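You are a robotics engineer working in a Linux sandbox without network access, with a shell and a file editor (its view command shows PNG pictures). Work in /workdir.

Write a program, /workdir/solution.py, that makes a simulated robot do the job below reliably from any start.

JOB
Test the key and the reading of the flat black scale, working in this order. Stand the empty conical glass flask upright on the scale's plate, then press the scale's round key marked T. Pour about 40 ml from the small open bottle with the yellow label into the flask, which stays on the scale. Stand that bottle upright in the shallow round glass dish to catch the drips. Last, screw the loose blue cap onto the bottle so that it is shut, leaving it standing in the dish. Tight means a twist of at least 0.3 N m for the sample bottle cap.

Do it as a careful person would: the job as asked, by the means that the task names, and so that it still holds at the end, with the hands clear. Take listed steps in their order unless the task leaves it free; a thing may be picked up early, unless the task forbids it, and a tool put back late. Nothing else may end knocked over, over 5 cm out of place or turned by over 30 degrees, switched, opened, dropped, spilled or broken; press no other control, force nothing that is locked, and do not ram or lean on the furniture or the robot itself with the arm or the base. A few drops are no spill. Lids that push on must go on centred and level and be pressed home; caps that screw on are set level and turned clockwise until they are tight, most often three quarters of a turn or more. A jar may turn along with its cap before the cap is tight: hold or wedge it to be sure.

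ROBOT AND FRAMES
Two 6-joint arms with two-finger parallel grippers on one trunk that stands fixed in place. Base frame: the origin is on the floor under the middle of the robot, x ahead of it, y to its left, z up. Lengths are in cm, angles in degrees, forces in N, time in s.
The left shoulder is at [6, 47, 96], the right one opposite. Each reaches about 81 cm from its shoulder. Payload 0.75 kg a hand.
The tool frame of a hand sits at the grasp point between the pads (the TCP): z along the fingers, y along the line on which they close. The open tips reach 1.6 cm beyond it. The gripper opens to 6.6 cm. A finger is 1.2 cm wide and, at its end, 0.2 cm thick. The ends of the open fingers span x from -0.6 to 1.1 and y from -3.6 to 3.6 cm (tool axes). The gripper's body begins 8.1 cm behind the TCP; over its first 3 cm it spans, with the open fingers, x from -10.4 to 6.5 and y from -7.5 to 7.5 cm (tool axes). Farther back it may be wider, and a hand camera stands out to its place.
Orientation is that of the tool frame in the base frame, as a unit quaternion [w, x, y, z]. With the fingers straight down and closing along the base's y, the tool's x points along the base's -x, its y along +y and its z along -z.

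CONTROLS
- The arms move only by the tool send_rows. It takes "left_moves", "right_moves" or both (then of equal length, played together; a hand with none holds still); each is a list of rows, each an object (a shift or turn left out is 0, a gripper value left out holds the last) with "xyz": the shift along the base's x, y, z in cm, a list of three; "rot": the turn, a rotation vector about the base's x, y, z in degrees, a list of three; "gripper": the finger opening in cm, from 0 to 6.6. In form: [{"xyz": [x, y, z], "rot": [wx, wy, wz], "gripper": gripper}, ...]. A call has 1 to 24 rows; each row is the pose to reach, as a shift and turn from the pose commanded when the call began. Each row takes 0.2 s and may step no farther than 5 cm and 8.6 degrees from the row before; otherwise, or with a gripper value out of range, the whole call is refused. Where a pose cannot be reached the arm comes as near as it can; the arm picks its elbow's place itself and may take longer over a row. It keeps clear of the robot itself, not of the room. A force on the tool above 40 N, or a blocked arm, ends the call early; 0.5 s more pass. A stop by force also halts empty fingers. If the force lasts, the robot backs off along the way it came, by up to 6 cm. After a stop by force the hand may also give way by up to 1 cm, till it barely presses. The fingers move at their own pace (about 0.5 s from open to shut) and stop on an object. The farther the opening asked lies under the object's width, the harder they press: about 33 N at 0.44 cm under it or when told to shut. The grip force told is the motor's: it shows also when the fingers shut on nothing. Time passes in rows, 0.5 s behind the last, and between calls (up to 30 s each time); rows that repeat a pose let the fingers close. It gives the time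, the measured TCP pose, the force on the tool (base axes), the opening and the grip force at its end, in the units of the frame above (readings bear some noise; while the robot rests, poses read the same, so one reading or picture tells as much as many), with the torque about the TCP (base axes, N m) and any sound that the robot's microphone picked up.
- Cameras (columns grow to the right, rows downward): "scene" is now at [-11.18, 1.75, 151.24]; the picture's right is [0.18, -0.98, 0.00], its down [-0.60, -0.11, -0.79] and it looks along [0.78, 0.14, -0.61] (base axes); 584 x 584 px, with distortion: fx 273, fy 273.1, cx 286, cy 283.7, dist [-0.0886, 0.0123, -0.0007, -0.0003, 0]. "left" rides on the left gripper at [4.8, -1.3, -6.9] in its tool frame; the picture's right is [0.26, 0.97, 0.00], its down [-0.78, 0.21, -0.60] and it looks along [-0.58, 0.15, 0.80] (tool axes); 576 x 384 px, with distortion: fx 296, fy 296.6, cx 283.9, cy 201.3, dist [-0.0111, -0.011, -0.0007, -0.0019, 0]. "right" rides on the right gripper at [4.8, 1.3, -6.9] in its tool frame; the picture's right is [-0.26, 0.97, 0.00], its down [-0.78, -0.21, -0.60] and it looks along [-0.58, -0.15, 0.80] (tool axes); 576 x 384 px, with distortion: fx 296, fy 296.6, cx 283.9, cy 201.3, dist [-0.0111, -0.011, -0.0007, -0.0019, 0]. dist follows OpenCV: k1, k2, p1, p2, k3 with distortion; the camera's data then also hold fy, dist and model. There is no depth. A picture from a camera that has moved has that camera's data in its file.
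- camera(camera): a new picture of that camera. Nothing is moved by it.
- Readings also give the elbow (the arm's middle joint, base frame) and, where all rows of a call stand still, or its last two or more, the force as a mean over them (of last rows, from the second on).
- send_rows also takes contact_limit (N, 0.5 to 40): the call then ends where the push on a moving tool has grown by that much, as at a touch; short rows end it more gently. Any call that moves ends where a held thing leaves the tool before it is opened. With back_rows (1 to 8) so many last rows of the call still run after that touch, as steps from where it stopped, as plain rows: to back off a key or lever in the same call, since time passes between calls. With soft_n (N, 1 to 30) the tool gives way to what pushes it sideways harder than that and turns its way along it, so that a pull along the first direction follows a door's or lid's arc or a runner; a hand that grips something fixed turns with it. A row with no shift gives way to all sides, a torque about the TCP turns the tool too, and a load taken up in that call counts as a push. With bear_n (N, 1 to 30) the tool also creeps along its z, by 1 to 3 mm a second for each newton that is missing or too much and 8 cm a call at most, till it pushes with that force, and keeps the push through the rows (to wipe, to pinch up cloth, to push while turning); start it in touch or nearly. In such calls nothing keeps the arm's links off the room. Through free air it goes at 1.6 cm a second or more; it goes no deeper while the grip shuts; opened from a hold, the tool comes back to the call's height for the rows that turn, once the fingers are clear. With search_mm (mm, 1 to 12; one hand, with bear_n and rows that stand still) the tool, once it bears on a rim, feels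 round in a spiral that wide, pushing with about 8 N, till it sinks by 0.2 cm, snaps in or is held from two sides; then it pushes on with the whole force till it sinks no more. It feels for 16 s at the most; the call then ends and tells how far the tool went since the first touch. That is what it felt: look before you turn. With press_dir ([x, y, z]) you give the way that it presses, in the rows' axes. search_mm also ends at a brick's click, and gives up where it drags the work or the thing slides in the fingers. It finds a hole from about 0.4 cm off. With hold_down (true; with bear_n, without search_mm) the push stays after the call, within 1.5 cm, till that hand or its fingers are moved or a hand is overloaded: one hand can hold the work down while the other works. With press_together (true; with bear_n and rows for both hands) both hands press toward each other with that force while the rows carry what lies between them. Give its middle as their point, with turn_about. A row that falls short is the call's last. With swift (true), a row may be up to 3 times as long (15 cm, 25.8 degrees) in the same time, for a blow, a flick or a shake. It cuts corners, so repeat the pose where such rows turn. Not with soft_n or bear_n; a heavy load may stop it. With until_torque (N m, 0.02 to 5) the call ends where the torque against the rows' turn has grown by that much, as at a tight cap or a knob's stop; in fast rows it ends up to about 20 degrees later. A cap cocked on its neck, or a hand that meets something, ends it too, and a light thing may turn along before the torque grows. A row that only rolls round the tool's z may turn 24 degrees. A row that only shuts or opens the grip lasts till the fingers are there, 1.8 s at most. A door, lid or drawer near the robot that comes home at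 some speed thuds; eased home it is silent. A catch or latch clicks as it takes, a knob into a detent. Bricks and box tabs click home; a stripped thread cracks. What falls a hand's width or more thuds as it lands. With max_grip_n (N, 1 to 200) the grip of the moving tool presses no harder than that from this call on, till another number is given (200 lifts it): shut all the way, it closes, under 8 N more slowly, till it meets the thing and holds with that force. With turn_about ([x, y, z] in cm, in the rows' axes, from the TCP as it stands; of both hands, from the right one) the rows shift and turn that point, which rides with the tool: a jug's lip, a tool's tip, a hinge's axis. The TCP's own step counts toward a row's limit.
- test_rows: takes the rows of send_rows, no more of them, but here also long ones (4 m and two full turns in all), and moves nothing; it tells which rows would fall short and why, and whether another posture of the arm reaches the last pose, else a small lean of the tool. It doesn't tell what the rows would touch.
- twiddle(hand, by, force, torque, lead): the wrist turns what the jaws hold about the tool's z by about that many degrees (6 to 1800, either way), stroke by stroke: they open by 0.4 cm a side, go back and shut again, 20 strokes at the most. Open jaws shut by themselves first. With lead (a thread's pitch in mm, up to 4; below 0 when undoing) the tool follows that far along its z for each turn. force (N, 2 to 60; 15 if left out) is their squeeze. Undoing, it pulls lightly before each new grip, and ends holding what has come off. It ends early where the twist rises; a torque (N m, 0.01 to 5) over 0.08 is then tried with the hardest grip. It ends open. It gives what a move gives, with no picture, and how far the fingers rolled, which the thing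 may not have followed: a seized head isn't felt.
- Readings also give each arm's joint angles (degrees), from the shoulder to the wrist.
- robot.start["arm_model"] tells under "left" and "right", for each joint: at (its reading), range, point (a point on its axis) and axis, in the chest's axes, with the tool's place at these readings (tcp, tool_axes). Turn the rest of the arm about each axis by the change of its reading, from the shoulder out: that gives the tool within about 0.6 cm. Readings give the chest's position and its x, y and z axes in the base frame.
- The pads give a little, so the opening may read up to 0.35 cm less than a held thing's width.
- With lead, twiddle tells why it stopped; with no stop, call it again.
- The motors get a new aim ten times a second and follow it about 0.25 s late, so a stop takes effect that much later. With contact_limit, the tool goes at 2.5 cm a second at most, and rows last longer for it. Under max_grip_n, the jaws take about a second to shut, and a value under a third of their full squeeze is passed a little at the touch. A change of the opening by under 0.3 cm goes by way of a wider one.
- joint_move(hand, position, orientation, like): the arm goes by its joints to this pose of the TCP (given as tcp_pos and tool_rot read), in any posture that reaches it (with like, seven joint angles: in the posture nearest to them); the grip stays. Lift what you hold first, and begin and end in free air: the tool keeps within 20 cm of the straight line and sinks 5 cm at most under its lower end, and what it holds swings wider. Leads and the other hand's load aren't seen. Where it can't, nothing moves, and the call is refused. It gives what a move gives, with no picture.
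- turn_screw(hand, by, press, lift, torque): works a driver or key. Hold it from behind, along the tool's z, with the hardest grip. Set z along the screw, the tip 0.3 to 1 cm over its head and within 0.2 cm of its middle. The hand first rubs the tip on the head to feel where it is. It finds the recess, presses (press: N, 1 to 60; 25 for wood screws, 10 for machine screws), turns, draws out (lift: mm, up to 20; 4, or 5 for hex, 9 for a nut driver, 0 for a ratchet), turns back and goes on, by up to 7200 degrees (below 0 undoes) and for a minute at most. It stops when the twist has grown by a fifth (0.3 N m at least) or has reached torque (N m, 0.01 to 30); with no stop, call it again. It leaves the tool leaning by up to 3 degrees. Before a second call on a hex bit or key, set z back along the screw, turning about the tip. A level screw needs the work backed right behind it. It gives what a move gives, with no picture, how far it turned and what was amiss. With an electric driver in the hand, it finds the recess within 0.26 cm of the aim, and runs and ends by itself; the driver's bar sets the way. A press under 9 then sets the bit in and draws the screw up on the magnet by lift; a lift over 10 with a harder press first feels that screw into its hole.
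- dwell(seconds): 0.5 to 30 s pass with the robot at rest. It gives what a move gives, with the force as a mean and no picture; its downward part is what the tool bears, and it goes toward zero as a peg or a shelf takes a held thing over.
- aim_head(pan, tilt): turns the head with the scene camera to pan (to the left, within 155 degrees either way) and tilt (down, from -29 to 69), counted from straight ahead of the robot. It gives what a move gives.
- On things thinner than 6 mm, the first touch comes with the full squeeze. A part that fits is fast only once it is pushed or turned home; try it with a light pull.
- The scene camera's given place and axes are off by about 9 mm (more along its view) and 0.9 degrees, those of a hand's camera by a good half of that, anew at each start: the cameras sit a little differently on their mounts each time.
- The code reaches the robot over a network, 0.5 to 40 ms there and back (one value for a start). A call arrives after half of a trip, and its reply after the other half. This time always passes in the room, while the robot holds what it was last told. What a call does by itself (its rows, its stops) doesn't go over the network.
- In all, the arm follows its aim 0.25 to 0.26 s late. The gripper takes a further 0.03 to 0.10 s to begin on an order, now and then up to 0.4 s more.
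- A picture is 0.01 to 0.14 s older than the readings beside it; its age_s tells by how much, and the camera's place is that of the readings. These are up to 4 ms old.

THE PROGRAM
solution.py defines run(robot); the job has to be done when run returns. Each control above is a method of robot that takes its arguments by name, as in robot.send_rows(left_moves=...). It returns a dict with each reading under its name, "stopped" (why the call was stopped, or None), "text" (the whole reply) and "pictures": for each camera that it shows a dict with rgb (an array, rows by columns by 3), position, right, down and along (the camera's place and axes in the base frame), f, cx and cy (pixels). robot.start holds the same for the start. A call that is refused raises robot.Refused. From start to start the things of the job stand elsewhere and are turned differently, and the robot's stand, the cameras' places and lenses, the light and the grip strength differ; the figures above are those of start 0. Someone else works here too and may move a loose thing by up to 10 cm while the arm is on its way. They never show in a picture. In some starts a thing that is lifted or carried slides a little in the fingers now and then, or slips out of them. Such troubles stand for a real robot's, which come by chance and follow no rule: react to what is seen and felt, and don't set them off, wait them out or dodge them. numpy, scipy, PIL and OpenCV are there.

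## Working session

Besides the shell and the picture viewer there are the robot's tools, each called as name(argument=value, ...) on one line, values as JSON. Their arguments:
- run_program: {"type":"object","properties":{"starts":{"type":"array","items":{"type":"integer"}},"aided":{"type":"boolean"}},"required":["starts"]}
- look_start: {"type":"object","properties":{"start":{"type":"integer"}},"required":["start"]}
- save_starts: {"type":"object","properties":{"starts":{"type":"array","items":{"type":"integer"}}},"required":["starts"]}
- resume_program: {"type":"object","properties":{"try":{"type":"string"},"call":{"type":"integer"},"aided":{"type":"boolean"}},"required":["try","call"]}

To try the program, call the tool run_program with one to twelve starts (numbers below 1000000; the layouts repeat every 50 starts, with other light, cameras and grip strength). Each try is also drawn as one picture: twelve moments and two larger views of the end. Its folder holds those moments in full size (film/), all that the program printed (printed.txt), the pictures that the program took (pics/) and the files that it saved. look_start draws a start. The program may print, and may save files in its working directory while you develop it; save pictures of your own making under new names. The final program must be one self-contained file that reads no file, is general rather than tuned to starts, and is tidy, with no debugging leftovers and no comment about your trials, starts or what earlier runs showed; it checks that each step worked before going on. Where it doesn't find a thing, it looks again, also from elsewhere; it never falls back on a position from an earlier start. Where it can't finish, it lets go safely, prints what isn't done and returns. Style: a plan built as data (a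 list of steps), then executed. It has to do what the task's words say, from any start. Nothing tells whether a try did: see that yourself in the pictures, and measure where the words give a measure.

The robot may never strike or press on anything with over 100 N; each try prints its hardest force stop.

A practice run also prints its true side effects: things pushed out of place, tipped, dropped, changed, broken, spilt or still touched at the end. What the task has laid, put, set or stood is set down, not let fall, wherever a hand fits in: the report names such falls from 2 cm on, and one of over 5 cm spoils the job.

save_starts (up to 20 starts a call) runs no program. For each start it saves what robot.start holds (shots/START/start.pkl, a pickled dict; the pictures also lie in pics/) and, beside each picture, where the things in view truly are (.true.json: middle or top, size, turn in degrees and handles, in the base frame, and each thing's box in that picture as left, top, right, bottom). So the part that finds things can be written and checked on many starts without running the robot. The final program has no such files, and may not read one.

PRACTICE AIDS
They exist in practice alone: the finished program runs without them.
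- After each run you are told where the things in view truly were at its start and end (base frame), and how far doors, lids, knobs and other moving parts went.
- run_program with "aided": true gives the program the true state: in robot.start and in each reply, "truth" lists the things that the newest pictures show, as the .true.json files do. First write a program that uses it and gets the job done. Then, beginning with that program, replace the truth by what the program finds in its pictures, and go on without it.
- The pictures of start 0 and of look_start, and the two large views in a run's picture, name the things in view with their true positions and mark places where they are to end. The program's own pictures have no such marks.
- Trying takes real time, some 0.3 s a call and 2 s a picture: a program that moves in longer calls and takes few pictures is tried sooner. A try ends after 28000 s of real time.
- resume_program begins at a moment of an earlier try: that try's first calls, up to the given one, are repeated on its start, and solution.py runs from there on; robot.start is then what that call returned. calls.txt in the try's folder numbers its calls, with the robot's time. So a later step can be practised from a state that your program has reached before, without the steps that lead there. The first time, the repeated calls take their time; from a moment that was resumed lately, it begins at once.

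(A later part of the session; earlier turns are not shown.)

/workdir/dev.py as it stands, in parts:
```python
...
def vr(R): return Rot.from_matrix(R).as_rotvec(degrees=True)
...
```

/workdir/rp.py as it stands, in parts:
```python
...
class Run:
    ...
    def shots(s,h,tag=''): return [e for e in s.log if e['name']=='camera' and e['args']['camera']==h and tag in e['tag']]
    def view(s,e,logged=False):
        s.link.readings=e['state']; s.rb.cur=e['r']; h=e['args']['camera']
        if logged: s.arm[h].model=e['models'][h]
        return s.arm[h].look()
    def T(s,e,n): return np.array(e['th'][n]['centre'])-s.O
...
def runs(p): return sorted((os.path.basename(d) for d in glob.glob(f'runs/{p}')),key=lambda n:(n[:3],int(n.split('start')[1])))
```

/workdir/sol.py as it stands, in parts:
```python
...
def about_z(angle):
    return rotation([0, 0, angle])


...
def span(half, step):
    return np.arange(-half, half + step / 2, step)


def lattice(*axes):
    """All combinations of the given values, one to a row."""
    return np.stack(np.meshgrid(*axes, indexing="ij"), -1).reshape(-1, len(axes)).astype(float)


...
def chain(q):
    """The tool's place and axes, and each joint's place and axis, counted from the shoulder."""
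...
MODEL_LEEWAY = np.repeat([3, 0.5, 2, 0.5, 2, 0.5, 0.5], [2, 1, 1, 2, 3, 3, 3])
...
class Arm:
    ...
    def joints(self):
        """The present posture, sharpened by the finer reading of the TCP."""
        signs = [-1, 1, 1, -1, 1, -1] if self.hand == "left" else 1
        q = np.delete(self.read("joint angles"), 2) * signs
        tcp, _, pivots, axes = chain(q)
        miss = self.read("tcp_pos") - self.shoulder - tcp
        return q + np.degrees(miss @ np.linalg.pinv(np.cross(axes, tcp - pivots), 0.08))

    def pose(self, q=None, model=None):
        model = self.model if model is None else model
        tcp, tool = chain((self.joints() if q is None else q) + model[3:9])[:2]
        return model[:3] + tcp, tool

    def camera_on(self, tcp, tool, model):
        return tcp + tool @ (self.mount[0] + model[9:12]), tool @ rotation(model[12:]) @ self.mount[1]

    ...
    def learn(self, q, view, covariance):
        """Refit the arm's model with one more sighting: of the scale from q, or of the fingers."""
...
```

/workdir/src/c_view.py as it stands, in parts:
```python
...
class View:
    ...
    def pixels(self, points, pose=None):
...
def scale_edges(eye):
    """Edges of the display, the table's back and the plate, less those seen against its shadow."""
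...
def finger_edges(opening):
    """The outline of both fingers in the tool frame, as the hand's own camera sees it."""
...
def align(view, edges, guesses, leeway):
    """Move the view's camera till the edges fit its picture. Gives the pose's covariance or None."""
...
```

```bash
cd /workdir && cat > t11.py <<'EOF'
from rp import *
names='sw sl bx dw dh dx dz ez bias k2 k3 k5 k4 L3'.split()
G0=np.array([8.5,11,9.65,3.045,1.227,-8.6,1.94,1.8,0,0,0,0,0,0]); SG=np.array([.1,.1,.2,.1,.1,.02,.1,.1,.5,1,1,1,1e-3,1e-3])
def edges(G,eye):
    sol.SCALE_HALF=np.array([G[1],G[0]]); sol.TABLE_BACK=G[2]; sol.DISPLAY=np.array([G[5],0,G[6]]); sol.DISPLAY_HALF=np.array([G[4],G[3]]); sol.SCALE_TOP=G[7]
    return sol.scale_edges(eye)
D=[]
for n in runs('020_*'):
    r=Run(n)
    for h in('right','left'):
        a=r.arm[h]; S=r.shots(h)[2:]
        vs=[r.view(e) for e in S]; v=vs[0]; v.grey=np.sort([w.grey for w in vs],0)[-2:].mean(0); v.free[:]=1; v.place,v.axes=a.mount
        s=sol.span(1.4,.2); c=sol.align(v,sol.finger_edges(6.59),sol.lattice(s,s,s,[0],[0],[0]),np.repeat([.5,.4],3)); a.learn(None,v,c); V=[]
        for rep in range(2):
          for e in S:
            v=r.view(e); v.eye=v.place; E=edges(G0,v.eye); s=sol.span(7 if rep==0 else 0,.5)
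            c=sol.align(v,E,sol.lattice(s,s,[0],[0],[0],sol.span(6*(1-rep),3)),np.repeat([2.,4],3)/(1+9*rep)); v.q=a.joints()
            if c is not None: V.append(v) if rep else a.learn(v.q,v,c)
        nom=np.r_[a.shoulder-r.O,np.zeros(12)]; lee=sol.MODEL_LEEWAY.copy(); lee[:4]=.05,.05,.05,.5
        def res(x):
            G,m=x[:14],x[14:29]; o=[(m-nom)/lee]; _,p,R,w=a.sightings[0]; p1,R1=a.camera_on(np.zeros(3),np.eye(3),m); o.append(w@np.r_[p1-p,vr(R1@R.T)])
            for v,k in zip(V,x[29:].reshape(-1,6)):
                tcp,_,pv,ax=sol.chain(v.q); u=sol.about_z(v.q[0])[:,0]; cg=(tcp+pv[3])/2
                sag=np.array([0,G[9]*(cg@u)/40,G[10]*((cg-pv[2])@u)/30,0,G[11]*((cg-pv[3])@u)/10,0])
                f,nn,cl=v.info[4:]; d=(((v.pixels(edges(G,v.eye)[0],a.camera_on(*a.pose(v.q+k+sag,m),m))-f)*nn).sum(1)+G[8])[cl]
                if not hasattr(v,'ok'): v.ok=abs(((v.pixels(edges(G0,v.eye)[0])-f)*nn).sum(1)[cl])<.7
                o+=[d[v.ok]/.35,k/.12]
            return np.concatenate(o)
        x=np.r_[G0,a.model,np.zeros(6*len(V))]; r0=res(x); J=np.array([(res(x+d)-r0)/1e-4 for d in np.eye(len(x))*1e-4]).T; D.append((n,h,x,r0,J))
Js=[np.diag(1/SG)]; rs=[np.zeros(14)]
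for n,h,x,r0,J in D: P=np.eye(len(r0))-J[:,14:]@np.linalg.pinv(J[:,14:]); Js.append(P@J[:,:14]); rs.append(P@r0)
Jg=np.vstack(Js); rg=np.concatenate(rs); dG=-np.linalg.lstsq(Jg,rg,rcond=None)[0]; print(dict(zip(names,(G0+dG).round(3).tolist())),np.sqrt(np.diag(np.linalg.inv(Jg.T@Jg))),rg@rg,((rg+Jg@dG)**2).sum(),len(rg))
M=[];K=[]
for n,h,x,r0,J in D: y=x[14:]-np.linalg.pinv(J[:,14:])@(r0+J[:,:14]@dG); M.append(y[3:15]); K+=list(y[15:].reshape(-1,6))
print(np.mean(M[::2],0),np.mean(M[1::2],0),np.std(M,0),np.std(K,0),sep='\n')
EOF
time python3 t11.py
```

```text
{'sw': 8.472, 'sl': 10.997, 'bx': 9.509, 'dw': 2.995, 'dh': 1.203, 'dx': -8.606, 'dz': 1.856, 'ez': 1.704, 'bias': -0.236, 'k2': -0.065, 'k3': -0.091, 'k5': -0.005, 'k4': 0.0, 'L3': 0.0} [0.01 0.02 0.03 0.   0.   0.02 0.02 0.02 0.02 0.07 0.1  0.09 0.   0.  ] 3202.949818363002 2034.541275201694 10836
[ 0.26  0.18 -0.11 -0.8   0.27 -0.5   0.13  0.01 -0.23 -0.11 -0.12  0.03]
[-0.45 -0.08  0.16  0.88 -0.4  -0.72 -0.1   0.13  0.26 -0.05 -0.05 -0.17]
[1.03 0.49 0.55 2.51 1.42 1.63 0.29 0.27 0.51 0.46 0.26 0.26]
[0.11 0.04 0.05 0.06 0.04 0.05]
real	0m32.186s
user	0m31.372s
sys	0m0.626s
```

```bash
cd /workdir && cat >> t11.py <<'EOF'
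for n,h,x,r0,J in D[:14]:
    y=x[14:]-np.linalg.pinv(J[:,14:])@(r0+J[:,:14]@dG); print(n,h,y[15:].reshape(-1,6)[:,0]*(1 if h=='right' else -1))
EOF
sed -i 's#k/.12\]#k/[.25,.08,.08,.1,.1,.1]]#' t11.py; python3 t11.py
```

```text
{'sw': 8.469, 'sl': 10.996, 'bx': 9.492, 'dw': 2.995, 'dh': 1.203, 'dx': -8.605, 'dz': 1.849, 'ez': 1.699, 'bias': -0.237, 'k2': -0.107, 'k3': -0.055, 'k5': -0.083, 'k4': 0.0, 'L3': 0.0} [0.01 0.02 0.03 0.   0.   0.02 0.02 0.02 0.02 0.07 0.1  0.08 0.   0.  ] 3130.4392230259373 1978.054338081253 10836
[ 0.23  0.23 -0.13 -0.77  0.27 -0.54  0.13  0.02 -0.23 -0.12 -0.12  0.02]
[-0.41 -0.03  0.15  0.85 -0.4  -0.68 -0.1   0.13  0.26 -0.05 -0.06 -0.17]
[1.02 0.48 0.55 2.51 1.42 1.63 0.29 0.27 0.51 0.44 0.25 0.25]
[0.16 0.03 0.03 0.06 0.04 0.04]
020_start0 right [ 0.04  0.01  0.05  0.06  0.05 -0.02]
020_start0 left [ 0.02  0.04 -0.    0.02  0.03  0.01]
020_start1 right [ 0.1   0.17  0.06  0.23 -0.3   0.15]
020_start1 left [0.04 0.1  0.09 0.05 0.03 0.01]
020_start12 right [-0.09 -0.08 -0.12 -0.06  0.17 -0.07]
020_start12 left [ 0.12  0.13  0.06 -0.06  0.03  0.04]
020_start13 right [-0.01  0.02 -0.02 -0.03  0.06 -0.06]
020_start13 left [ 0.02  0.01 -0.    0.04  0.08  0.03]
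020_start21 right [-0.33 -0.36 -0.3  -0.3   1.2  -0.47]
020_start21 left [ 0.04  0.11  0.05 -0.01 -0.    0.02]
020_start26 right [0.02 0.07 0.05 0.08 0.11 0.03]
020_start26 left [ 0.01  0.11  0.01  0.04 -0.08  0.04]
020_start27 right [ 0.01  0.04 -0.01  0.03 -0.02 -0.03]
020_start27 left [0.   0.08 0.01 0.07 0.02 0.03]
```

```bash
cd /workdir; ls; cat build.sh; wc -l src/*
```

```text
build.sh
dev.py
devtail.py
e1.py
e10.py
e11.py
e12.py
e2.py
e3.py
e4.py
e5.py
e6.py
e7.py
e8.py
e9.py
errfit.py
g1.py
g2.py
kin.py
kin2.py
lag.py
m.py
mont.py
pics
pose_fit.py
rp.py
runs
sh.py
shots
sol.py
solution.py
src
start0
t1.py
t10.py
t11.py
t2.py
t3.py
t4.py
t5.py
t6.py
t7.py
t8.py
t9.py
tab.py
v
#!/bin/sh
cd /workdir; cat src/[a-z]_*.py "$@" > solution.py; cat src/[a-z]_*.py > sol.py
   15 src/a_head.py
  104 src/b_geom.py
  168 src/c_view.py
  195 src/e_arm.py
  482 total
```

```bash
cd /workdir; cat src/a_head.py src/b_geom.py src/c_view.py
```

```text
"""Weigh about 40 ml of a sample into a flask, stand the bottle in its dish and cap it.

Lengths are in cm and angles in degrees. Places are given in the bench frame: its origin lies on
the table under the middle of the scale, x points from the display to the scale's back, z is up.
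Each arm learns where it stands in that frame from its own camera's pictures of the scale.
"""
from dataclasses import dataclass
from itertools import product

import cv2
import numpy as np
from scipy.ndimage import gaussian_filter1d, map_coordinates
from scipy.optimize import least_squares
from scipy.spatial.transform import Rotation


# ---------------------------------------------------------------- geometry

UP = np.array([0.0, 0.0, 1.0])


class Trouble(Exception):
    """A step did not work out this time."""


def rotation(vector):
    return Rotation.from_rotvec(np.array(vector, float), degrees=True).as_matrix()


def rotation_vector(matrix):
    return Rotation.from_matrix(matrix).as_rotvec(degrees=True)


def about_x(angle):
    return rotation([angle, 0, 0])


def about_y(angle):
    return rotation([0, angle, 0])


def about_z(angle):
    return rotation([0, 0, angle])


def norm(vectors):
    return np.linalg.norm(vectors, axis=-1)


def unit(vectors):
    return vectors / (norm(vectors)[..., None] + 1e-9)


def level(vectors):
    return vectors * np.array([1.0, 1.0, 0.0])


def at_height(point, height):
    return level(point) + height * UP


def heading(vector):
    return np.degrees(np.arctan2(vector[1], vector[0]))


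def tilt_of(axis):
    return np.degrees(np.arccos(np.clip(axis[2], -1, 1)))


def span(half, step):
    return np.arange(-half, half + step / 2, step)


def lattice(*axes):
    """All combinations of the given values, one to a row."""
    return np.stack(np.meshgrid(*axes, indexing="ij"), -1).reshape(-1, len(axes)).astype(float)


UPPER_ARM = np.array([5.955, 0.0, 30.0])
FOREARM = 30.0
WRIST_TO_TCP = 19.98
JOINT_RANGE = np.array([[-170, -100, 14, -170, -100, -170], [170, 68, 172, 170, 122, 170]])


def chain(q):
    """The tool's place and axes, and each joint's place and axis, counted from the shoulder."""
    waist = about_z(q[0])
    upper = waist @ about_y(q[1])
    lower = upper @ about_y(q[2] - 90) @ about_x(q[3])
    tool = lower @ about_y(q[4] + 90) @ about_z(q[5])
    elbow = upper @ UPPER_ARM
    wrist = elbow + FOREARM * lower[:, 0]
    pivots = np.array([np.zeros(3), np.zeros(3), elbow, wrist, wrist, wrist])
    axes = np.array([UP, waist[:, 1], waist[:, 1], lower[:, 0], lower[:, 1], tool[:, 2]])
    return wrist + WRIST_TO_TCP * tool[:, 2], tool, pivots, axes


def tool_axes(azimuth, pitch, roll=0.0):
    """Fingers toward the azimuth, pitched down from level, then rolled about themselves."""
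    return about_z(azimuth) @ about_y(pitch + 90) @ about_z(roll)


def inverse(tcp, tool):
    """Joint angles for a tool pose counted from the shoulder, or None if it is out of reach."""
    wrist = tcp - WRIST_TO_TCP * tool[:, 2]
    upper, set_back = norm(UPPER_ARM), np.degrees(np.arctan2(UPPER_ARM[0], UPPER_ARM[2]))
    cosine = (wrist @ wrist - upper**2 - FOREARM**2) / (2 * upper * FOREARM)
    if abs(cosine) > 1:
        return None
    bend = np.arccos(cosine)
    lift = np.degrees(np.arctan2(FOREARM * np.sin(bend), upper + FOREARM * cosine))
    arm = heading(wrist), tilt_of(unit(wrist)) - lift - set_back, np.degrees(bend) + set_back
    rest = (about_z(arm[0]) @ about_y(arm[1] + arm[2] - 90)).T @ tool
    twist = np.degrees(np.arctan(rest[1, 2] / -rest[2, 2])) if abs(rest[1, 2]) > 1e-4 else 0.0
    rest = about_x(-twist) @ rest
    pitch, roll = np.arctan2(-rest[2, 2], rest[0, 2]), np.arctan2(rest[1, 0], rest[1, 1])
    q = np.array([*arm, twist, np.degrees(pitch), np.degrees(roll)])
    return q if (JOINT_RANGE[0] <= q).all() and (q <= JOINT_RANGE[1]).all() else None


# ---------------------------------------------------------------- pictures

TABLE_HEIGHT = 90.0
TABLE_FRONT, TABLE_BACK = -21.0, 9.65
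SCALE_HALF = np.array([11.0, 8.5])
SCALE_TOP, PLATE_THICKNESS = 1.8, 0.26
PAN = np.array([1.8, 0.0, SCALE_TOP])
DISPLAY = np.array([-8.6, 0.0, 1.94])
DISPLAY_HALF = np.array([1.227, 3.045])
KEY = np.array([-8.6, -5.5, 2.1])


class View:
    """A picture with its camera's place and axes, and a mask of what the fingers leave free."""

    def __init__(self, picture):
        self.rgb = np.asarray(picture["rgb"], np.float32)
        self.grey = self.rgb.mean(2)
        self.free = np.ones(self.grey.shape, np.uint8)
        self.focal = np.array([picture["f"], picture["fy"]])
        self.centre = np.array([picture["cx"], picture["cy"]])
        self.distortion = picture["dist"][:4]
        self.place = np.array(picture["position"], float)
        axes = np.c_[picture["right"], picture["down"], picture["along"]]
        self.axes = Rotation.from_matrix(axes).as_matrix()

    def moved(self, change):
        """The camera's pose after a shift and a turn (six numbers, or rows of six)."""
        return self.place + change[..., :3], rotation(change[..., 3:]) @ self.axes

    def pixels(self, points, pose=None):
        place, axes = pose or (self.place, self.axes)
        seen = (points - place[..., None, :]) @ axes
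        depth = np.maximum(seen[..., 2], 0.3)
        x, y = seen[..., 0] / depth, seen[..., 1] / depth
        k1, k2, p1, p2 = self.distortion
        r2 = np.minimum(x * x + y * y, 3)
        gain = 1 + r2 * (k1 + k2 * r2) + 2 * (p1 * y + p2 * x)
        return np.stack([x * gain + p2 * r2, y * gain + p1 * r2], -1) * self.focal + self.centre

    def flat(self, xs, ys, height):
        """The picture redrawn on a level plane, with x down the rows and y along them."""
        pixels = self.pixels(lattice(xs, ys, [height]))
        return sample(self.grey, pixels).reshape(len(xs), len(ys))


def sample(image, pixels, order=1):
    return map_coordinates(image, [pixels[..., 1], pixels[..., 0]], order=order)


def across(tangents):
    return unit(tangents[..., ::-1] * [-1, 1])


def edge(start, end, count, bright):
    """Points of a straight edge, each with a neighbour along it and one on its bright side."""
    points = np.linspace(start, end, count)
    along = unit(points[-1] - points[0])
    return np.stack([points, points + 0.05 * along, points + 0.05 * np.array(bright)])


def scale_edges(eye):
    """Edges of the display, the table's back and the plate, less those seen against its shadow."""
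    (x, _, z), (deep, wide), (long, broad) = DISPLAY, DISPLAY_HALF, SCALE_HALF
    edges = []
    if eye[0] > -long - 3:
        edges.append(edge([-long, -6, SCALE_TOP], [-long, 6, SCALE_TOP], 16, [-1, 0, 0]))
    for s in (1, -1):
        edges += [edge([x + s * deep, -2.6, z], [x + s * deep, 2.6, z], 12, [-s, 0, 0]),
                  edge([x - 0.8, s * wide, z], [x + 0.8, s * wide, z], 8, [0, -s, 0]),
                  edge([TABLE_BACK, s * 13, 0], [TABLE_BACK, s * 38, 0], 16, [-1, 0, 0])]
        if s * eye[1] < broad + 3:
            edges.append(edge([-8.5, s * broad, SCALE_TOP], [6, s * broad, SCALE_TOP], 24, [0, s, 0]))
    return np.concatenate(edges, 1)


FINGER_LINES = np.array([
    [[-0.155, -0.03, 1.58], [-2.83, 0.69, -6.0]],
    [[0.805, 0.22, 1.58], [2.37, 3.36, -6.0]],
    [[-0.155, -0.03, 1.58], [0.805, -0.025, 1.58]],
])
FINGER_HULL = np.vstack([*FINGER_LINES, [[-2.8, 3.4, -6], [2.4, 0.7, -5], [3.3, 2.5, -5.2]]])


def on_finger(points, side, opening):
    """Tool coordinates of points that are counted from a finger's inner face."""
    return (np.array(points) + [0, opening / 2, 0]) * [1, side, 1]


def finger_edges(opening):
    """The outline of both fingers in the tool frame, as the hand's own camera sees it."""
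    edges = []
    for side in (1, -1):
        (a, b), (c, d), (e, f) = on_finger(FINGER_LINES, side, opening)
        edges += [edge(a + 0.03 * (b - a), a + 0.55 * (b - a), 20, [-1, 0, 0]),
                  edge(c + 0.03 * (d - c), c + 0.4 * (d - c), 20, [1, 0, 0]),
                  edge(e + 0.2 * (f - e), e + 0.8 * (f - e), 8, [0, 0, 1])]
    return np.concatenate(edges, 1)


def edge_normals(view, edges):
    at, ahead, bright = view.pixels(edges)
    normals = across(ahead - at)
    return at, normals * np.sign(((bright - at) * normals).sum(1))[:, None]


def trace_edges(view, edges, reach):
    """Near each edge point, the pixel where the picture steps most steeply from dark to bright."""
    at, normals = edge_normals(view, edges)
    steps = span(reach + 2, 0.25)
    lines = at[:, None] + normals[:, None] * steps[:, None]
    grey = np.mean([sample(view.grey, lines + k * across(normals)[:, None]) for k in (-1, 0, 1)], 0)
    slopes = 4 * gaussian_filter1d(grey, 3, axis=1, order=1)[:, 8:-8]
    clear = sample(view.free, lines, 0).all(1) & (slopes.max(1) > 8)
    return at + normals * steps[slopes.argmax(1) + 8, None], normals, clear


def align(view, edges, guesses, leeway):
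    """Move the view's camera till the edges fit its picture. Gives the pose's covariance or None."""
    normals = 4 * edge_normals(view, edges)[1]
    at = view.pixels(edges[0], view.moved(guesses))
    step = sample(view.grey, at + normals, 0) - sample(view.grey, at - normals, 0)
    shown = sample(view.free, at + normals, 0) * sample(view.free, at - normals, 0)
    best = guesses[(np.clip(step, -60, 60) * shown).sum(1).argmax()]
    view.place, view.axes = view.moved(best)
    for reach in (10, 6, 3, 2):
        found, normals, clear = trace_edges(view, edges, reach)

        def misfit(change):
            gaps = (view.pixels(edges[0], view.moved(change)) - found) * normals
            return np.r_[gaps[clear].sum(1), 0.3 * (best + change) / leeway]

        fit = least_squares(misfit, np.zeros(6), loss="cauchy", f_scale=max(0.4, reach / 5))
        view.place, view.axes = view.moved(fit.x)
        best = best + fit.x
    fitting = (abs(fit.fun[:-6]) < 0.7).sum()
    view.info = fitting, clear.sum(), np.median(abs(fit.fun)), best, found, normals, clear
    if fitting < max(45, 0.7 * clear.sum()):
        return None
    return 0.5**2 * np.linalg.inv(fit.jac.T @ fit.jac + np.diag((0.3 / leeway) ** 2))


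def find_bench(view):
    """Origin and heading of the bench frame from the head camera's picture, or None."""
    xs, ys = np.arange(10, 100, 0.4), np.arange(-55, 55, 0.4)
    above = np.log(view.flat(xs, ys, TABLE_HEIGHT + SCALE_TOP) + 20)
    patch = span(14, 0.4)
    matches = []
    for yaw in span(30, 1.5):
        points = (lattice(patch, patch, [0]) @ about_z(yaw))[:, :2]
        dark = (abs(points) < SCALE_HALF).all(1) | (points[:, 0] > TABLE_BACK - 1.5)
        bright = ~dark | (abs(points - DISPLAY[:2]) < DISPLAY_HALF).all(1)
        pattern = bright.reshape(len(patch), -1).astype(np.float32)
        _, score, _, (j, i) = cv2.minMaxLoc(cv2.matchTemplate(above, pattern, cv2.TM_CCOEFF_NORMED))
        matches.append((score, xs[i] + 14, ys[j] + 14, yaw))
    score, x, y, yaw = max(matches)
    view.info = score
    return (np.array([x, y, TABLE_HEIGHT]), yaw) if score > 0.6 else None


def hide_fingers(view, opening):
    """Mask the fingers in a view whose camera is placed in the tool frame."""
    for side in (1, -1):
        corners = view.pixels(on_finger(FINGER_HULL, side, opening)).astype(np.int32)
        cv2.fillConvexPoly(view.free, cv2.convexHull(corners), 0)
    view.free = cv2.erode(view.free, np.ones((9, 9)))
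```

```bash
cd /workdir; cat src/e_arm.py devtail.py e12.py rp.py t8.py dev.py sh.py
```

```text
# ---------------------------------------------------------------- arms

OPEN = 6.6
SOFTNESS = np.array([0.25, 0.39, 0.21, 0.8, 0.8, 1.5])  # degrees that a joint trails per N m
# How far off an arm's figures may be: shoulder's place, joint readings, camera's place and turn.
MODEL_LEEWAY = np.repeat([3, 0.5, 2, 0.5, 2, 0.5, 0.5], [2, 1, 1, 2, 3, 3, 3])
POSE_SCATTER = np.repeat([0.07, 0.15], 3)
SIGHT_LINE = unit(np.array([-0.38, -0.13, 0.92]))  # passes between the right hand's open fingers


class Link:
    """The robot together with its latest readings."""

    def __init__(self, robot):
        self.robot = robot
        self.readings = robot.start

    def call(self, control, **arguments):
        try:
            reply = getattr(self.robot, control)(**arguments)
        except self.robot.Refused as refusal:
            raise Trouble(f"{control} was refused: {refusal}") from refusal
        if "clock" in reply:
            self.readings = reply
        return reply

    def view(self, camera):
        return View(self.call("camera", camera=camera)["pictures"][camera])


class Arm:
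    """One arm with its camera, in the bench frame. A posture is six joint angles as they are read."""

    def __init__(self, link, hand, origin, yaw):
        self.link, self.hand = link, hand
        self.load = 0.0
        tcp, tool = self.read_pose()
        view = View(link.robot.start["pictures"][hand])
        self.mount = (view.place - tcp) @ tool, tool.T @ view.axes
        shoulder = link.robot.start["arm_model"][hand]["point"][1]
        self.shoulder = np.add(shoulder, link.readings["chest position"])
        self.nominal = np.r_[(self.shoulder - origin) @ about_z(yaw), -yaw, np.zeros(11)]
        self.model = self.nominal.copy()
        self.sightings = []

    def read(self, name):
        return np.array(self.link.readings[f"{self.hand}_{name}"])

    def read_pose(self):
        return self.read("tcp_pos"), Rotation.from_quat(np.roll(self.read("tool_rot"), -1)).as_matrix()

    def joints(self):
        """The present posture, sharpened by the finer reading of the TCP."""
        signs = [-1, 1, 1, -1, 1, -1] if self.hand == "left" else 1
        q = np.delete(self.read("joint angles"), 2) * signs
        tcp, _, pivots, axes = chain(q)
        miss = self.read("tcp_pos") - self.shoulder - tcp
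        return q + np.degrees(miss @ np.linalg.pinv(np.cross(axes, tcp - pivots), 0.08))

    def pose(self, q=None, model=None):
        model = self.model if model is None else model
        tcp, tool = chain((self.joints() if q is None else q) + model[3:9])[:2]
        return model[:3] + tcp, tool

    def camera_on(self, tcp, tool, model):
        return tcp + tool @ (self.mount[0] + model[9:12]), tool @ rotation(model[12:]) @ self.mount[1]

    def outward(self, point):
        return unit(level(point - self.model[:3]))

    def solve(self, tcp, tool):
        q = inverse(tcp - self.model[:3], tool)
        if q is None:
            raise Trouble(f"a place is out of the {self.hand} arm's reach")
        return q - self.model[3:9]

    def posture(self, point, pitch, roll=0.0, offset=(0, 0, 0), stretch=None):
        """The posture with an untwisted forearm that brings the tool's offset to the point.

        With a stretch, the hand stays short of the point rather than take the wrist farther than
        that from the shoulder.
        """
        tcp = point
        for _ in range(12):
            tool = tool_axes(heading(self.outward(tcp)), pitch, roll)
            aside = (tool @ offset) @ np.cross(UP, self.outward(tcp))
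            tcp = point - aside * np.cross(UP, self.outward(tcp))
        outward, tcp = self.outward(tcp), point - tool @ offset
        if stretch:
            wrist = tcp - WRIST_TO_TCP * tool[:, 2] - self.model[:3]
            far = wrist @ outward
            tcp = tcp + outward * (np.clip(far, 16, np.sqrt(stretch**2 - wrist[2] ** 2)) - far)
        return self.solve(tcp, tool)

    def friction(self, q):
        """The torques that the motors read while each joint creeps forward, and while it creeps back."""
        tcp, _, pivots, axes = chain(q)
        far = norm(level(pivots[3]))
        weight = np.cross(axes, tcp - pivots) @ (-self.load * UP) / 100
        return (weight - [0.5, 1.3 + 0.025 * far, 1.8, 0.1, 0.37, 0.07],
                weight + [0.5, 1.0 + 0.07 * far, 2.2, 0.1, 0.37, 0.07])

    def torques(self):
        _, _, pivots, axes = chain(self.joints())
        force = self.link.readings.get(f"{self.hand}_mean force", self.read("wrist_force"))
        return np.r_[np.cross(axes[:3], pivots[3] - pivots[:3]) @ force / 100, axes[3:] @ self.read("torque")]

    @staticmethod
    def aim(q, torques):
        """The command under which the soft joints stand at q while the motors read these torques."""
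        sag = norm(level(chain(q)[0])) * np.array([0, 0.016, 0.008, 0, 0, 0])
        return q - sag - SOFTNESS * torques

    def send(self, rows, **options):
        return self.link.call("send_rows", **{f"{self.hand}_moves": rows}, **options)

    def glide(self, goal, speed=1.0, **options):
        """One call that eases the joints to a posture, leading each of them by its friction."""
        start = self.joints()
        way = goal - start
        aims = [self.aim(start, self.torques())]
        count = int(effort(start, goal) / speed + 1.6)
        for share in 0.5 - 0.5 * np.cos(np.linspace(0, np.pi, count + 1)[1:]):
            q = start + share * way
            forward, back = self.friction(q)
            aim = self.aim(q, np.select([way > 0.06, way < -0.06], [forward, back], (forward + back) / 2))
            aims += list(np.linspace(aims[-1], aim, int(effort(aims[-1], aim) / 2) + 2)[1:])
        poses = [chain(aim)[:2] for aim in aims + aims[-1:] * 2]
        rows = [{"xyz": (tcp - poses[0][0]).tolist(), "rot": rotation_vector(tool @ poses[0][1].T).tolist()}
                for tcp, tool in poses[1:]]
        return self.send(rows, **options)

    def move(self, goal, speed=1.0, exact=False):
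        """Go to a posture; if exact, take out what friction has left over."""
        start = self.joints()
        for q in np.linspace(start, goal, int(effort(start, goal) / speed / 17) + 2)[1:]:
            self.advance(q, speed)
        for _ in range(3 * exact):
            if norm(chain(self.joints())[0] - chain(goal)[0]) > 0.13:
                self.advance(goal, speed)

    def advance(self, goal, speed):
        """Near full stretch the joints' friction reads as a large force, so a stop there is no contact."""
        for _ in range(6):
            stretched = min(self.joints()[2], goal[2]) < 55
            stop = self.glide(goal, speed)["stopped"]
            if not stop:
                return
            if "force" not in stop or not stretched:
                break
        raise Trouble(f"the {self.hand} arm {stop}")

    def grip(self, opening):
        self.send([{"gripper": opening}, {}, {}])
        return float(self.read("opening"))

    def look(self):
        view = self.link.view(self.hand)
        view.place, view.axes = self.camera_on(np.zeros(3), np.eye(3), self.model)
        hide_fingers(view, float(self.read("opening")))
        view.place, view.axes = self.camera_on(*self.pose(), self.model)
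        return view

    def viewpoint(self, target, pitch, height, roll=0.0):
        """A posture with the TCP at that height from which the target shows between the fingers."""
        sight = SIGHT_LINE * [1, np.sign(self.mount[0][1]), 1]
        rise = tool_axes(0, pitch, roll)[2]
        distance = (target[2] - height - rise @ self.mount[0]) / (rise @ sight)
        return self.posture(target, pitch, roll, self.mount[0] + distance * sight, stretch=54)

    def learn(self, q, view, covariance):
        """Refit the arm's model with one more sighting: of the scale from q, or of the fingers."""
        scatter = POSE_SCATTER * ([0.4, 0.4, 0.4, 1, 1, 1] if q is None else 1)
        weight = np.linalg.inv(np.linalg.cholesky(covariance + np.diag(scatter**2)))
        self.sightings.append((q, view.place, view.axes, weight))

        def misfit(model):
            gaps = [(model - self.nominal) / MODEL_LEEWAY]
            for q, seen_place, seen_axes, weight in self.sightings:
                hand = (np.zeros(3), np.eye(3)) if q is None else self.pose(q, model)
                place, axes = self.camera_on(*hand, model)
                gaps.append(weight @ np.r_[place - seen_place, rotation_vector(axes @ seen_axes.T)])
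            return np.concatenate(gaps)

        self.model = least_squares(misfit, self.model, loss="soft_l1", f_scale=2, ftol=1e-4).x


def effort(start, goal):
    """How many rows a move between two postures takes at the usual pace."""
    (tcp0, tool0), (tcp1, tool1) = chain(start)[:2], chain(goal)[:2]
    turn = max(norm(rotation_vector(tool1 @ tool0.T)), abs(goal - start)[[0, 1, 2, 4]].max(),
               abs(goal - start)[5] - abs(goal - start)[3])
    return max(norm(tcp1 - tcp0) / 2.2, turn / 4)


# ---- DEV HARNESS
import pickle, traceback, inspect
np.set_printoptions(precision=2,suppress=True,linewidth=200)
LOG=[]; TH={}; ARMS={}
_call=Link.call
def _logged(self,control,**k):
    r=_call(self,control,**k)
    for t in r.get('truth',[]): TH[t['name']]=t
    tag='/'.join(f.name for f in traceback.extract_stack()[:-1] if f.filename.endswith('solution.py') and f.name not in('run','_run','main','view','look','send','glide','advance','call','attempt'))
    LOG.append(dict(name=control,args=k,r=r,state=self.readings,tag=tag,models={h:a.model.copy() for h,a in ARMS.items()}))
    if r['stopped']: print('STOPPED',len(LOG),tag,r['stopped'][:110])
    for a in r:
        if 'reach' in a or 'short' in a or "can't" in a: print('EXTRA',len(LOG),tag,a[:30],str(r[a])[:120])
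    if 'heard' in r: print('HEARD',len(LOG),tag,r['heard'])
    return r
Link.call=_logged
_init=Arm.__init__
def _arm(self,*a): _init(self,*a); ARMS[self.hand]=self
Arm.__init__=_arm
F_,B_,D_,C_='conical flask','sample bottle','glass dish','sample bottle cap'
def T(n): return np.array(TH[n]['centre'])-TH['bench scale pan']['top']+PAN
_run=globals().get('run')
def run(robot):
    for t in robot.start.get('truth',[]): TH[t['name']]=t
    try: globals().get('main',_run)(robot)
    finally: pickle.dump(robot.start,open('start.pkl','wb')); pickle.dump(LOG,open('log.pkl','wb'))
def main(robot):
    link=Link(robot); bench=find_bench(View(robot.start['pictures']['scene']))
    for h,s in(('right',1),('left',-1)):
        a=Arm(link,h,*bench); home=a.joints()
        for y in(-32,-20):
            a.move(a.viewpoint(np.array([-7,s*y,0.]),85,22)); a.look()
        for pitch,height,roll in((85,21,0),(75,21,80),(75,21,-80),(55,22,-60),(15,25,-150),(58,21,0)):
            a.move(a.viewpoint(np.array([-5,0,1.8]),pitch,height,s*roll)); a.look()
        a.move(home)
"""replay helpers"""
from dev import *
import sol,time,sys,os
class Fake:
    class Refused(Exception): pass
    def camera(s,camera): return s.cur
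class Run:
    def __init__(s,name):
        d=glob.glob(f'runs/{name}')[0]; s.name=name; s.log=pickle.load(open(d+'/log.pkl','rb')); s.rb=Fake(); s.rb.start=pickle.load(open(d+'/start.pkl','rb'))
        s.link=sol.Link(s.rb); s.bench=sol.find_bench(sol.View(s.rb.start['pictures']['scene']))
        s.arm={h:sol.Arm(s.link,h,*s.bench) for h in('left','right')}
        th={t['name']:t for t in s.rb.start.get('truth',[])}
        for i,e in enumerate(s.log):
            th=dict(th); th.update({t['name']:t for t in e['r'].get('truth',[])}); e['th']=th; e['i']=i
        if th: s.O=np.array(th['bench scale pan']['top'])-sol.PAN
    def shots(s,h,tag=''): return [e for e in s.log if e['name']=='camera' and e['args']['camera']==h and tag in e['tag']]
    def view(s,e,logged=False):
        s.link.readings=e['state']; s.rb.cur=e['r']; h=e['args']['camera']
        if logged: s.arm[h].model=e['models'][h]
        return s.arm[h].look()
    def T(s,e,n): return np.array(e['th'][n]['centre'])-s.O
F_,B_,D_,C_='conical flask','sample bottle','glass dish','sample bottle cap'
def runs(p): return sorted((os.path.basename(d) for d in glob.glob(f'runs/{p}')),key=lambda n:(n[:3],int(n.split('start')[1])))
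from rp import *
ims=[]; A=[]
for n in runs('020_*'):
    r=Run(n)
    for h in('right','left'):
        a=r.arm[h]; S=r.shots(h)[2:]; t=time.process_time()
        vs=[r.view(e) for e in S]; v=vs[0]; v.grey=np.sort([w.grey for w in vs],0)[-2:].mean(0); v.free[:]=1; v.place,v.axes=a.mount
        s=sol.span(1.4,.2); c=sol.align(v,sol.finger_edges(6.59),sol.lattice(s,s,s,[0],[0],[0]),np.repeat([.5,.4],3)); a.learn(None,v,c); o=[]
        for e in S:
            v=r.view(e); E=sol.scale_edges(v.place); wide=len(a.sightings)<2; s=sol.span(7 if wide else 4,.5)
            c=sol.align(v,E,sol.lattice(s,s,[0],[0],[0],sol.span(6,3)),np.repeat([2.,4],3))
            o.append('%d/%d'%v.info[:2]+('!' if c is None else ''))
            if c is not None: a.learn(a.joints(),v,c)
            if c is None or (n.endswith('33') and h=='right'):
                im=v.rgb.astype(np.uint8); im[v.free==0,1]+=50; dots(im,v.pixels(E[0])); dots(im,v.info[4][v.info[6]],col=(0,255,255)); ims.append(big(im,.6))
        res=[]
        for q,p,R,w in a.sightings[1:]:
            p1,R1=a.camera_on(*a.pose(q),a.model); X=sol.DISPLAY; res.append(np.linalg.norm(p1+R1@((X-p)@R)-X))
        print(n[9:],h[0],*o,(a.model[3:9]).round(1),np.array(res),'%.1f'%(time.process_time()-t)); a.link=None; A.append((a,r.O))
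grid(ims[:12],4); pickle.dump(A,open('v/arms.pkl','wb'))
import pickle,json,glob,cv2,numpy as np
from scipy.spatial.transform import Rotation as Rot
from scipy.optimize import least_squares
np.set_printoptions(precision=2,suppress=True,linewidth=200)
def quat(q): return Rot.from_quat([q[1],q[2],q[3],q[0]]).as_matrix()
def rv(v): return Rot.from_rotvec(v,degrees=True).as_matrix()
def vr(R): return Rot.from_matrix(R).as_rotvec(degrees=True)
class Cam:
    def __init__(s,p):
        s.rgb=np.asarray(p['rgb']); s.p=np.array(p['position'],float)
        s.R=Rot.from_matrix(np.c_[p['right'],p['down'],p['along']]).as_matrix()
        s.f=np.array([p['f'],p['fy']]); s.c=np.array([p['cx'],p['cy']]); s.d=np.array(p['dist'],float)
    def proj(s,X,p=None,R=None):
        q=(np.asarray(X,float)-(s.p if p is None else p))@(s.R if R is None else R)
        x,y=q[...,0]/q[...,2],q[...,1]/q[...,2]; r2=np.minimum(x*x+y*y,3); k1,k2,p1,p2,_=s.d
        g=1+k1*r2+k2*r2*r2
        return np.stack([x*g+2*p1*x*y+p2*(r2+2*x*x),y*g+p1*(r2+2*y*y)+2*p2*x*y],-1)*s.f+s.c
    def ray(s,uv):
        K=np.array([[s.f[0],0,s.c[0]],[0,s.f[1],s.c[1]],[0,0,1]])
        n=cv2.undistortPoints(np.array(uv,float).reshape(-1,1,2),K,s.d).reshape(-1,2)
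        return np.c_[n,np.ones(len(n))]@s.R.T
    def onz(s,uv,z):
        r=s.ray(uv); return s.p+r*((z-s.p[2])/r[:,2:3])
    def top(s,x0,x1,y0,y1,z,res):
        xs=np.arange(x1,x0,-res); ys=np.arange(y1,y0,-res)
        X=np.stack(np.broadcast_arrays(xs[:,None],ys[None],z),-1)
        uv=s.proj(X).astype(np.float32)
        return cv2.remap(s.rgb,uv[...,0],uv[...,1],cv2.INTER_CUBIC)
def circ(c,r,z,n=60):
    a=np.linspace(0,2*np.pi,n); return np.c_[c[0]+r*np.cos(a),c[1]+r*np.sin(a),np.full(n,z)]
def draw(im,uv,k=1,col=(255,0,0)):
    uv=np.clip(uv,-2000,2000)
    cv2.polylines(im,[np.round(((uv+.5)*k-.5)*16).astype(np.int32)],False,col,1,cv2.LINE_AA,4)
def dots(im,uv,k=1,col=(255,0,0),r=1):
    for p in np.clip(uv,-2000,2000).reshape(-1,2): cv2.circle(im,tuple(int(v) for v in np.round(((p+.5)*k-.5)*16)),int(16*r),col,-1,cv2.LINE_AA,4)
def big(im,k): return cv2.resize(im,None,fx=k,fy=k,interpolation=cv2.INTER_CUBIC)
def grid(ims,cols,f='v/m.png'):
    H=max(i.shape[0] for i in ims); W=max(i.shape[1] for i in ims)
    ims=[cv2.copyMakeBorder(np.ascontiguousarray(i if i.ndim==3 else np.dstack([i]*3)),0,H-i.shape[0],0,W-i.shape[1],0) for i in ims]
    while len(ims)%cols: ims.append(ims[0]*0)
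    cv2.imwrite(f,np.vstack([np.hstack(ims[i:i+cols]) for i in range(0,len(ims),cols)])[:,:,::-1])
def truth(s):
    th={}
    for c in ['scene','left','right']:
        for t in json.load(open(f'shots/{s}/pics/000_{c}.true.json'))['things']:
            th[t['name']]=np.array(t.get('centre',t.get('top')))
    return th
import sys
from dev import *
# sh.py run cols scale [cam] [idx...]
L=pickle.load(open(glob.glob(f'runs/{sys.argv[1]}/log.pkl')[0],'rb')); k=float(sys.argv[3])
E=[e for e in L if e['name']=='camera' and (len(sys.argv)<5 or e['args']['camera'][0] in sys.argv[4])]
idx=eval(f'np.r_[{sys.argv[5]}]') if len(sys.argv)>5 else range(len(E)); ims=[]
for i in idx:
    if i>=len(E): break
    e=E[i]; im=cv2.resize(e['r']['pictures'][e['args']['camera']]['rgb'],None,fx=k,fy=k,interpolation=cv2.INTER_AREA if k<1 else cv2.INTER_CUBIC)
    cv2.putText(im,f"{i} {e.get('tag','')}",(5,15),0,.5,(255,0,0),1); ims.append(im)
grid(ims,int(sys.argv[2])); print(len(E))
```

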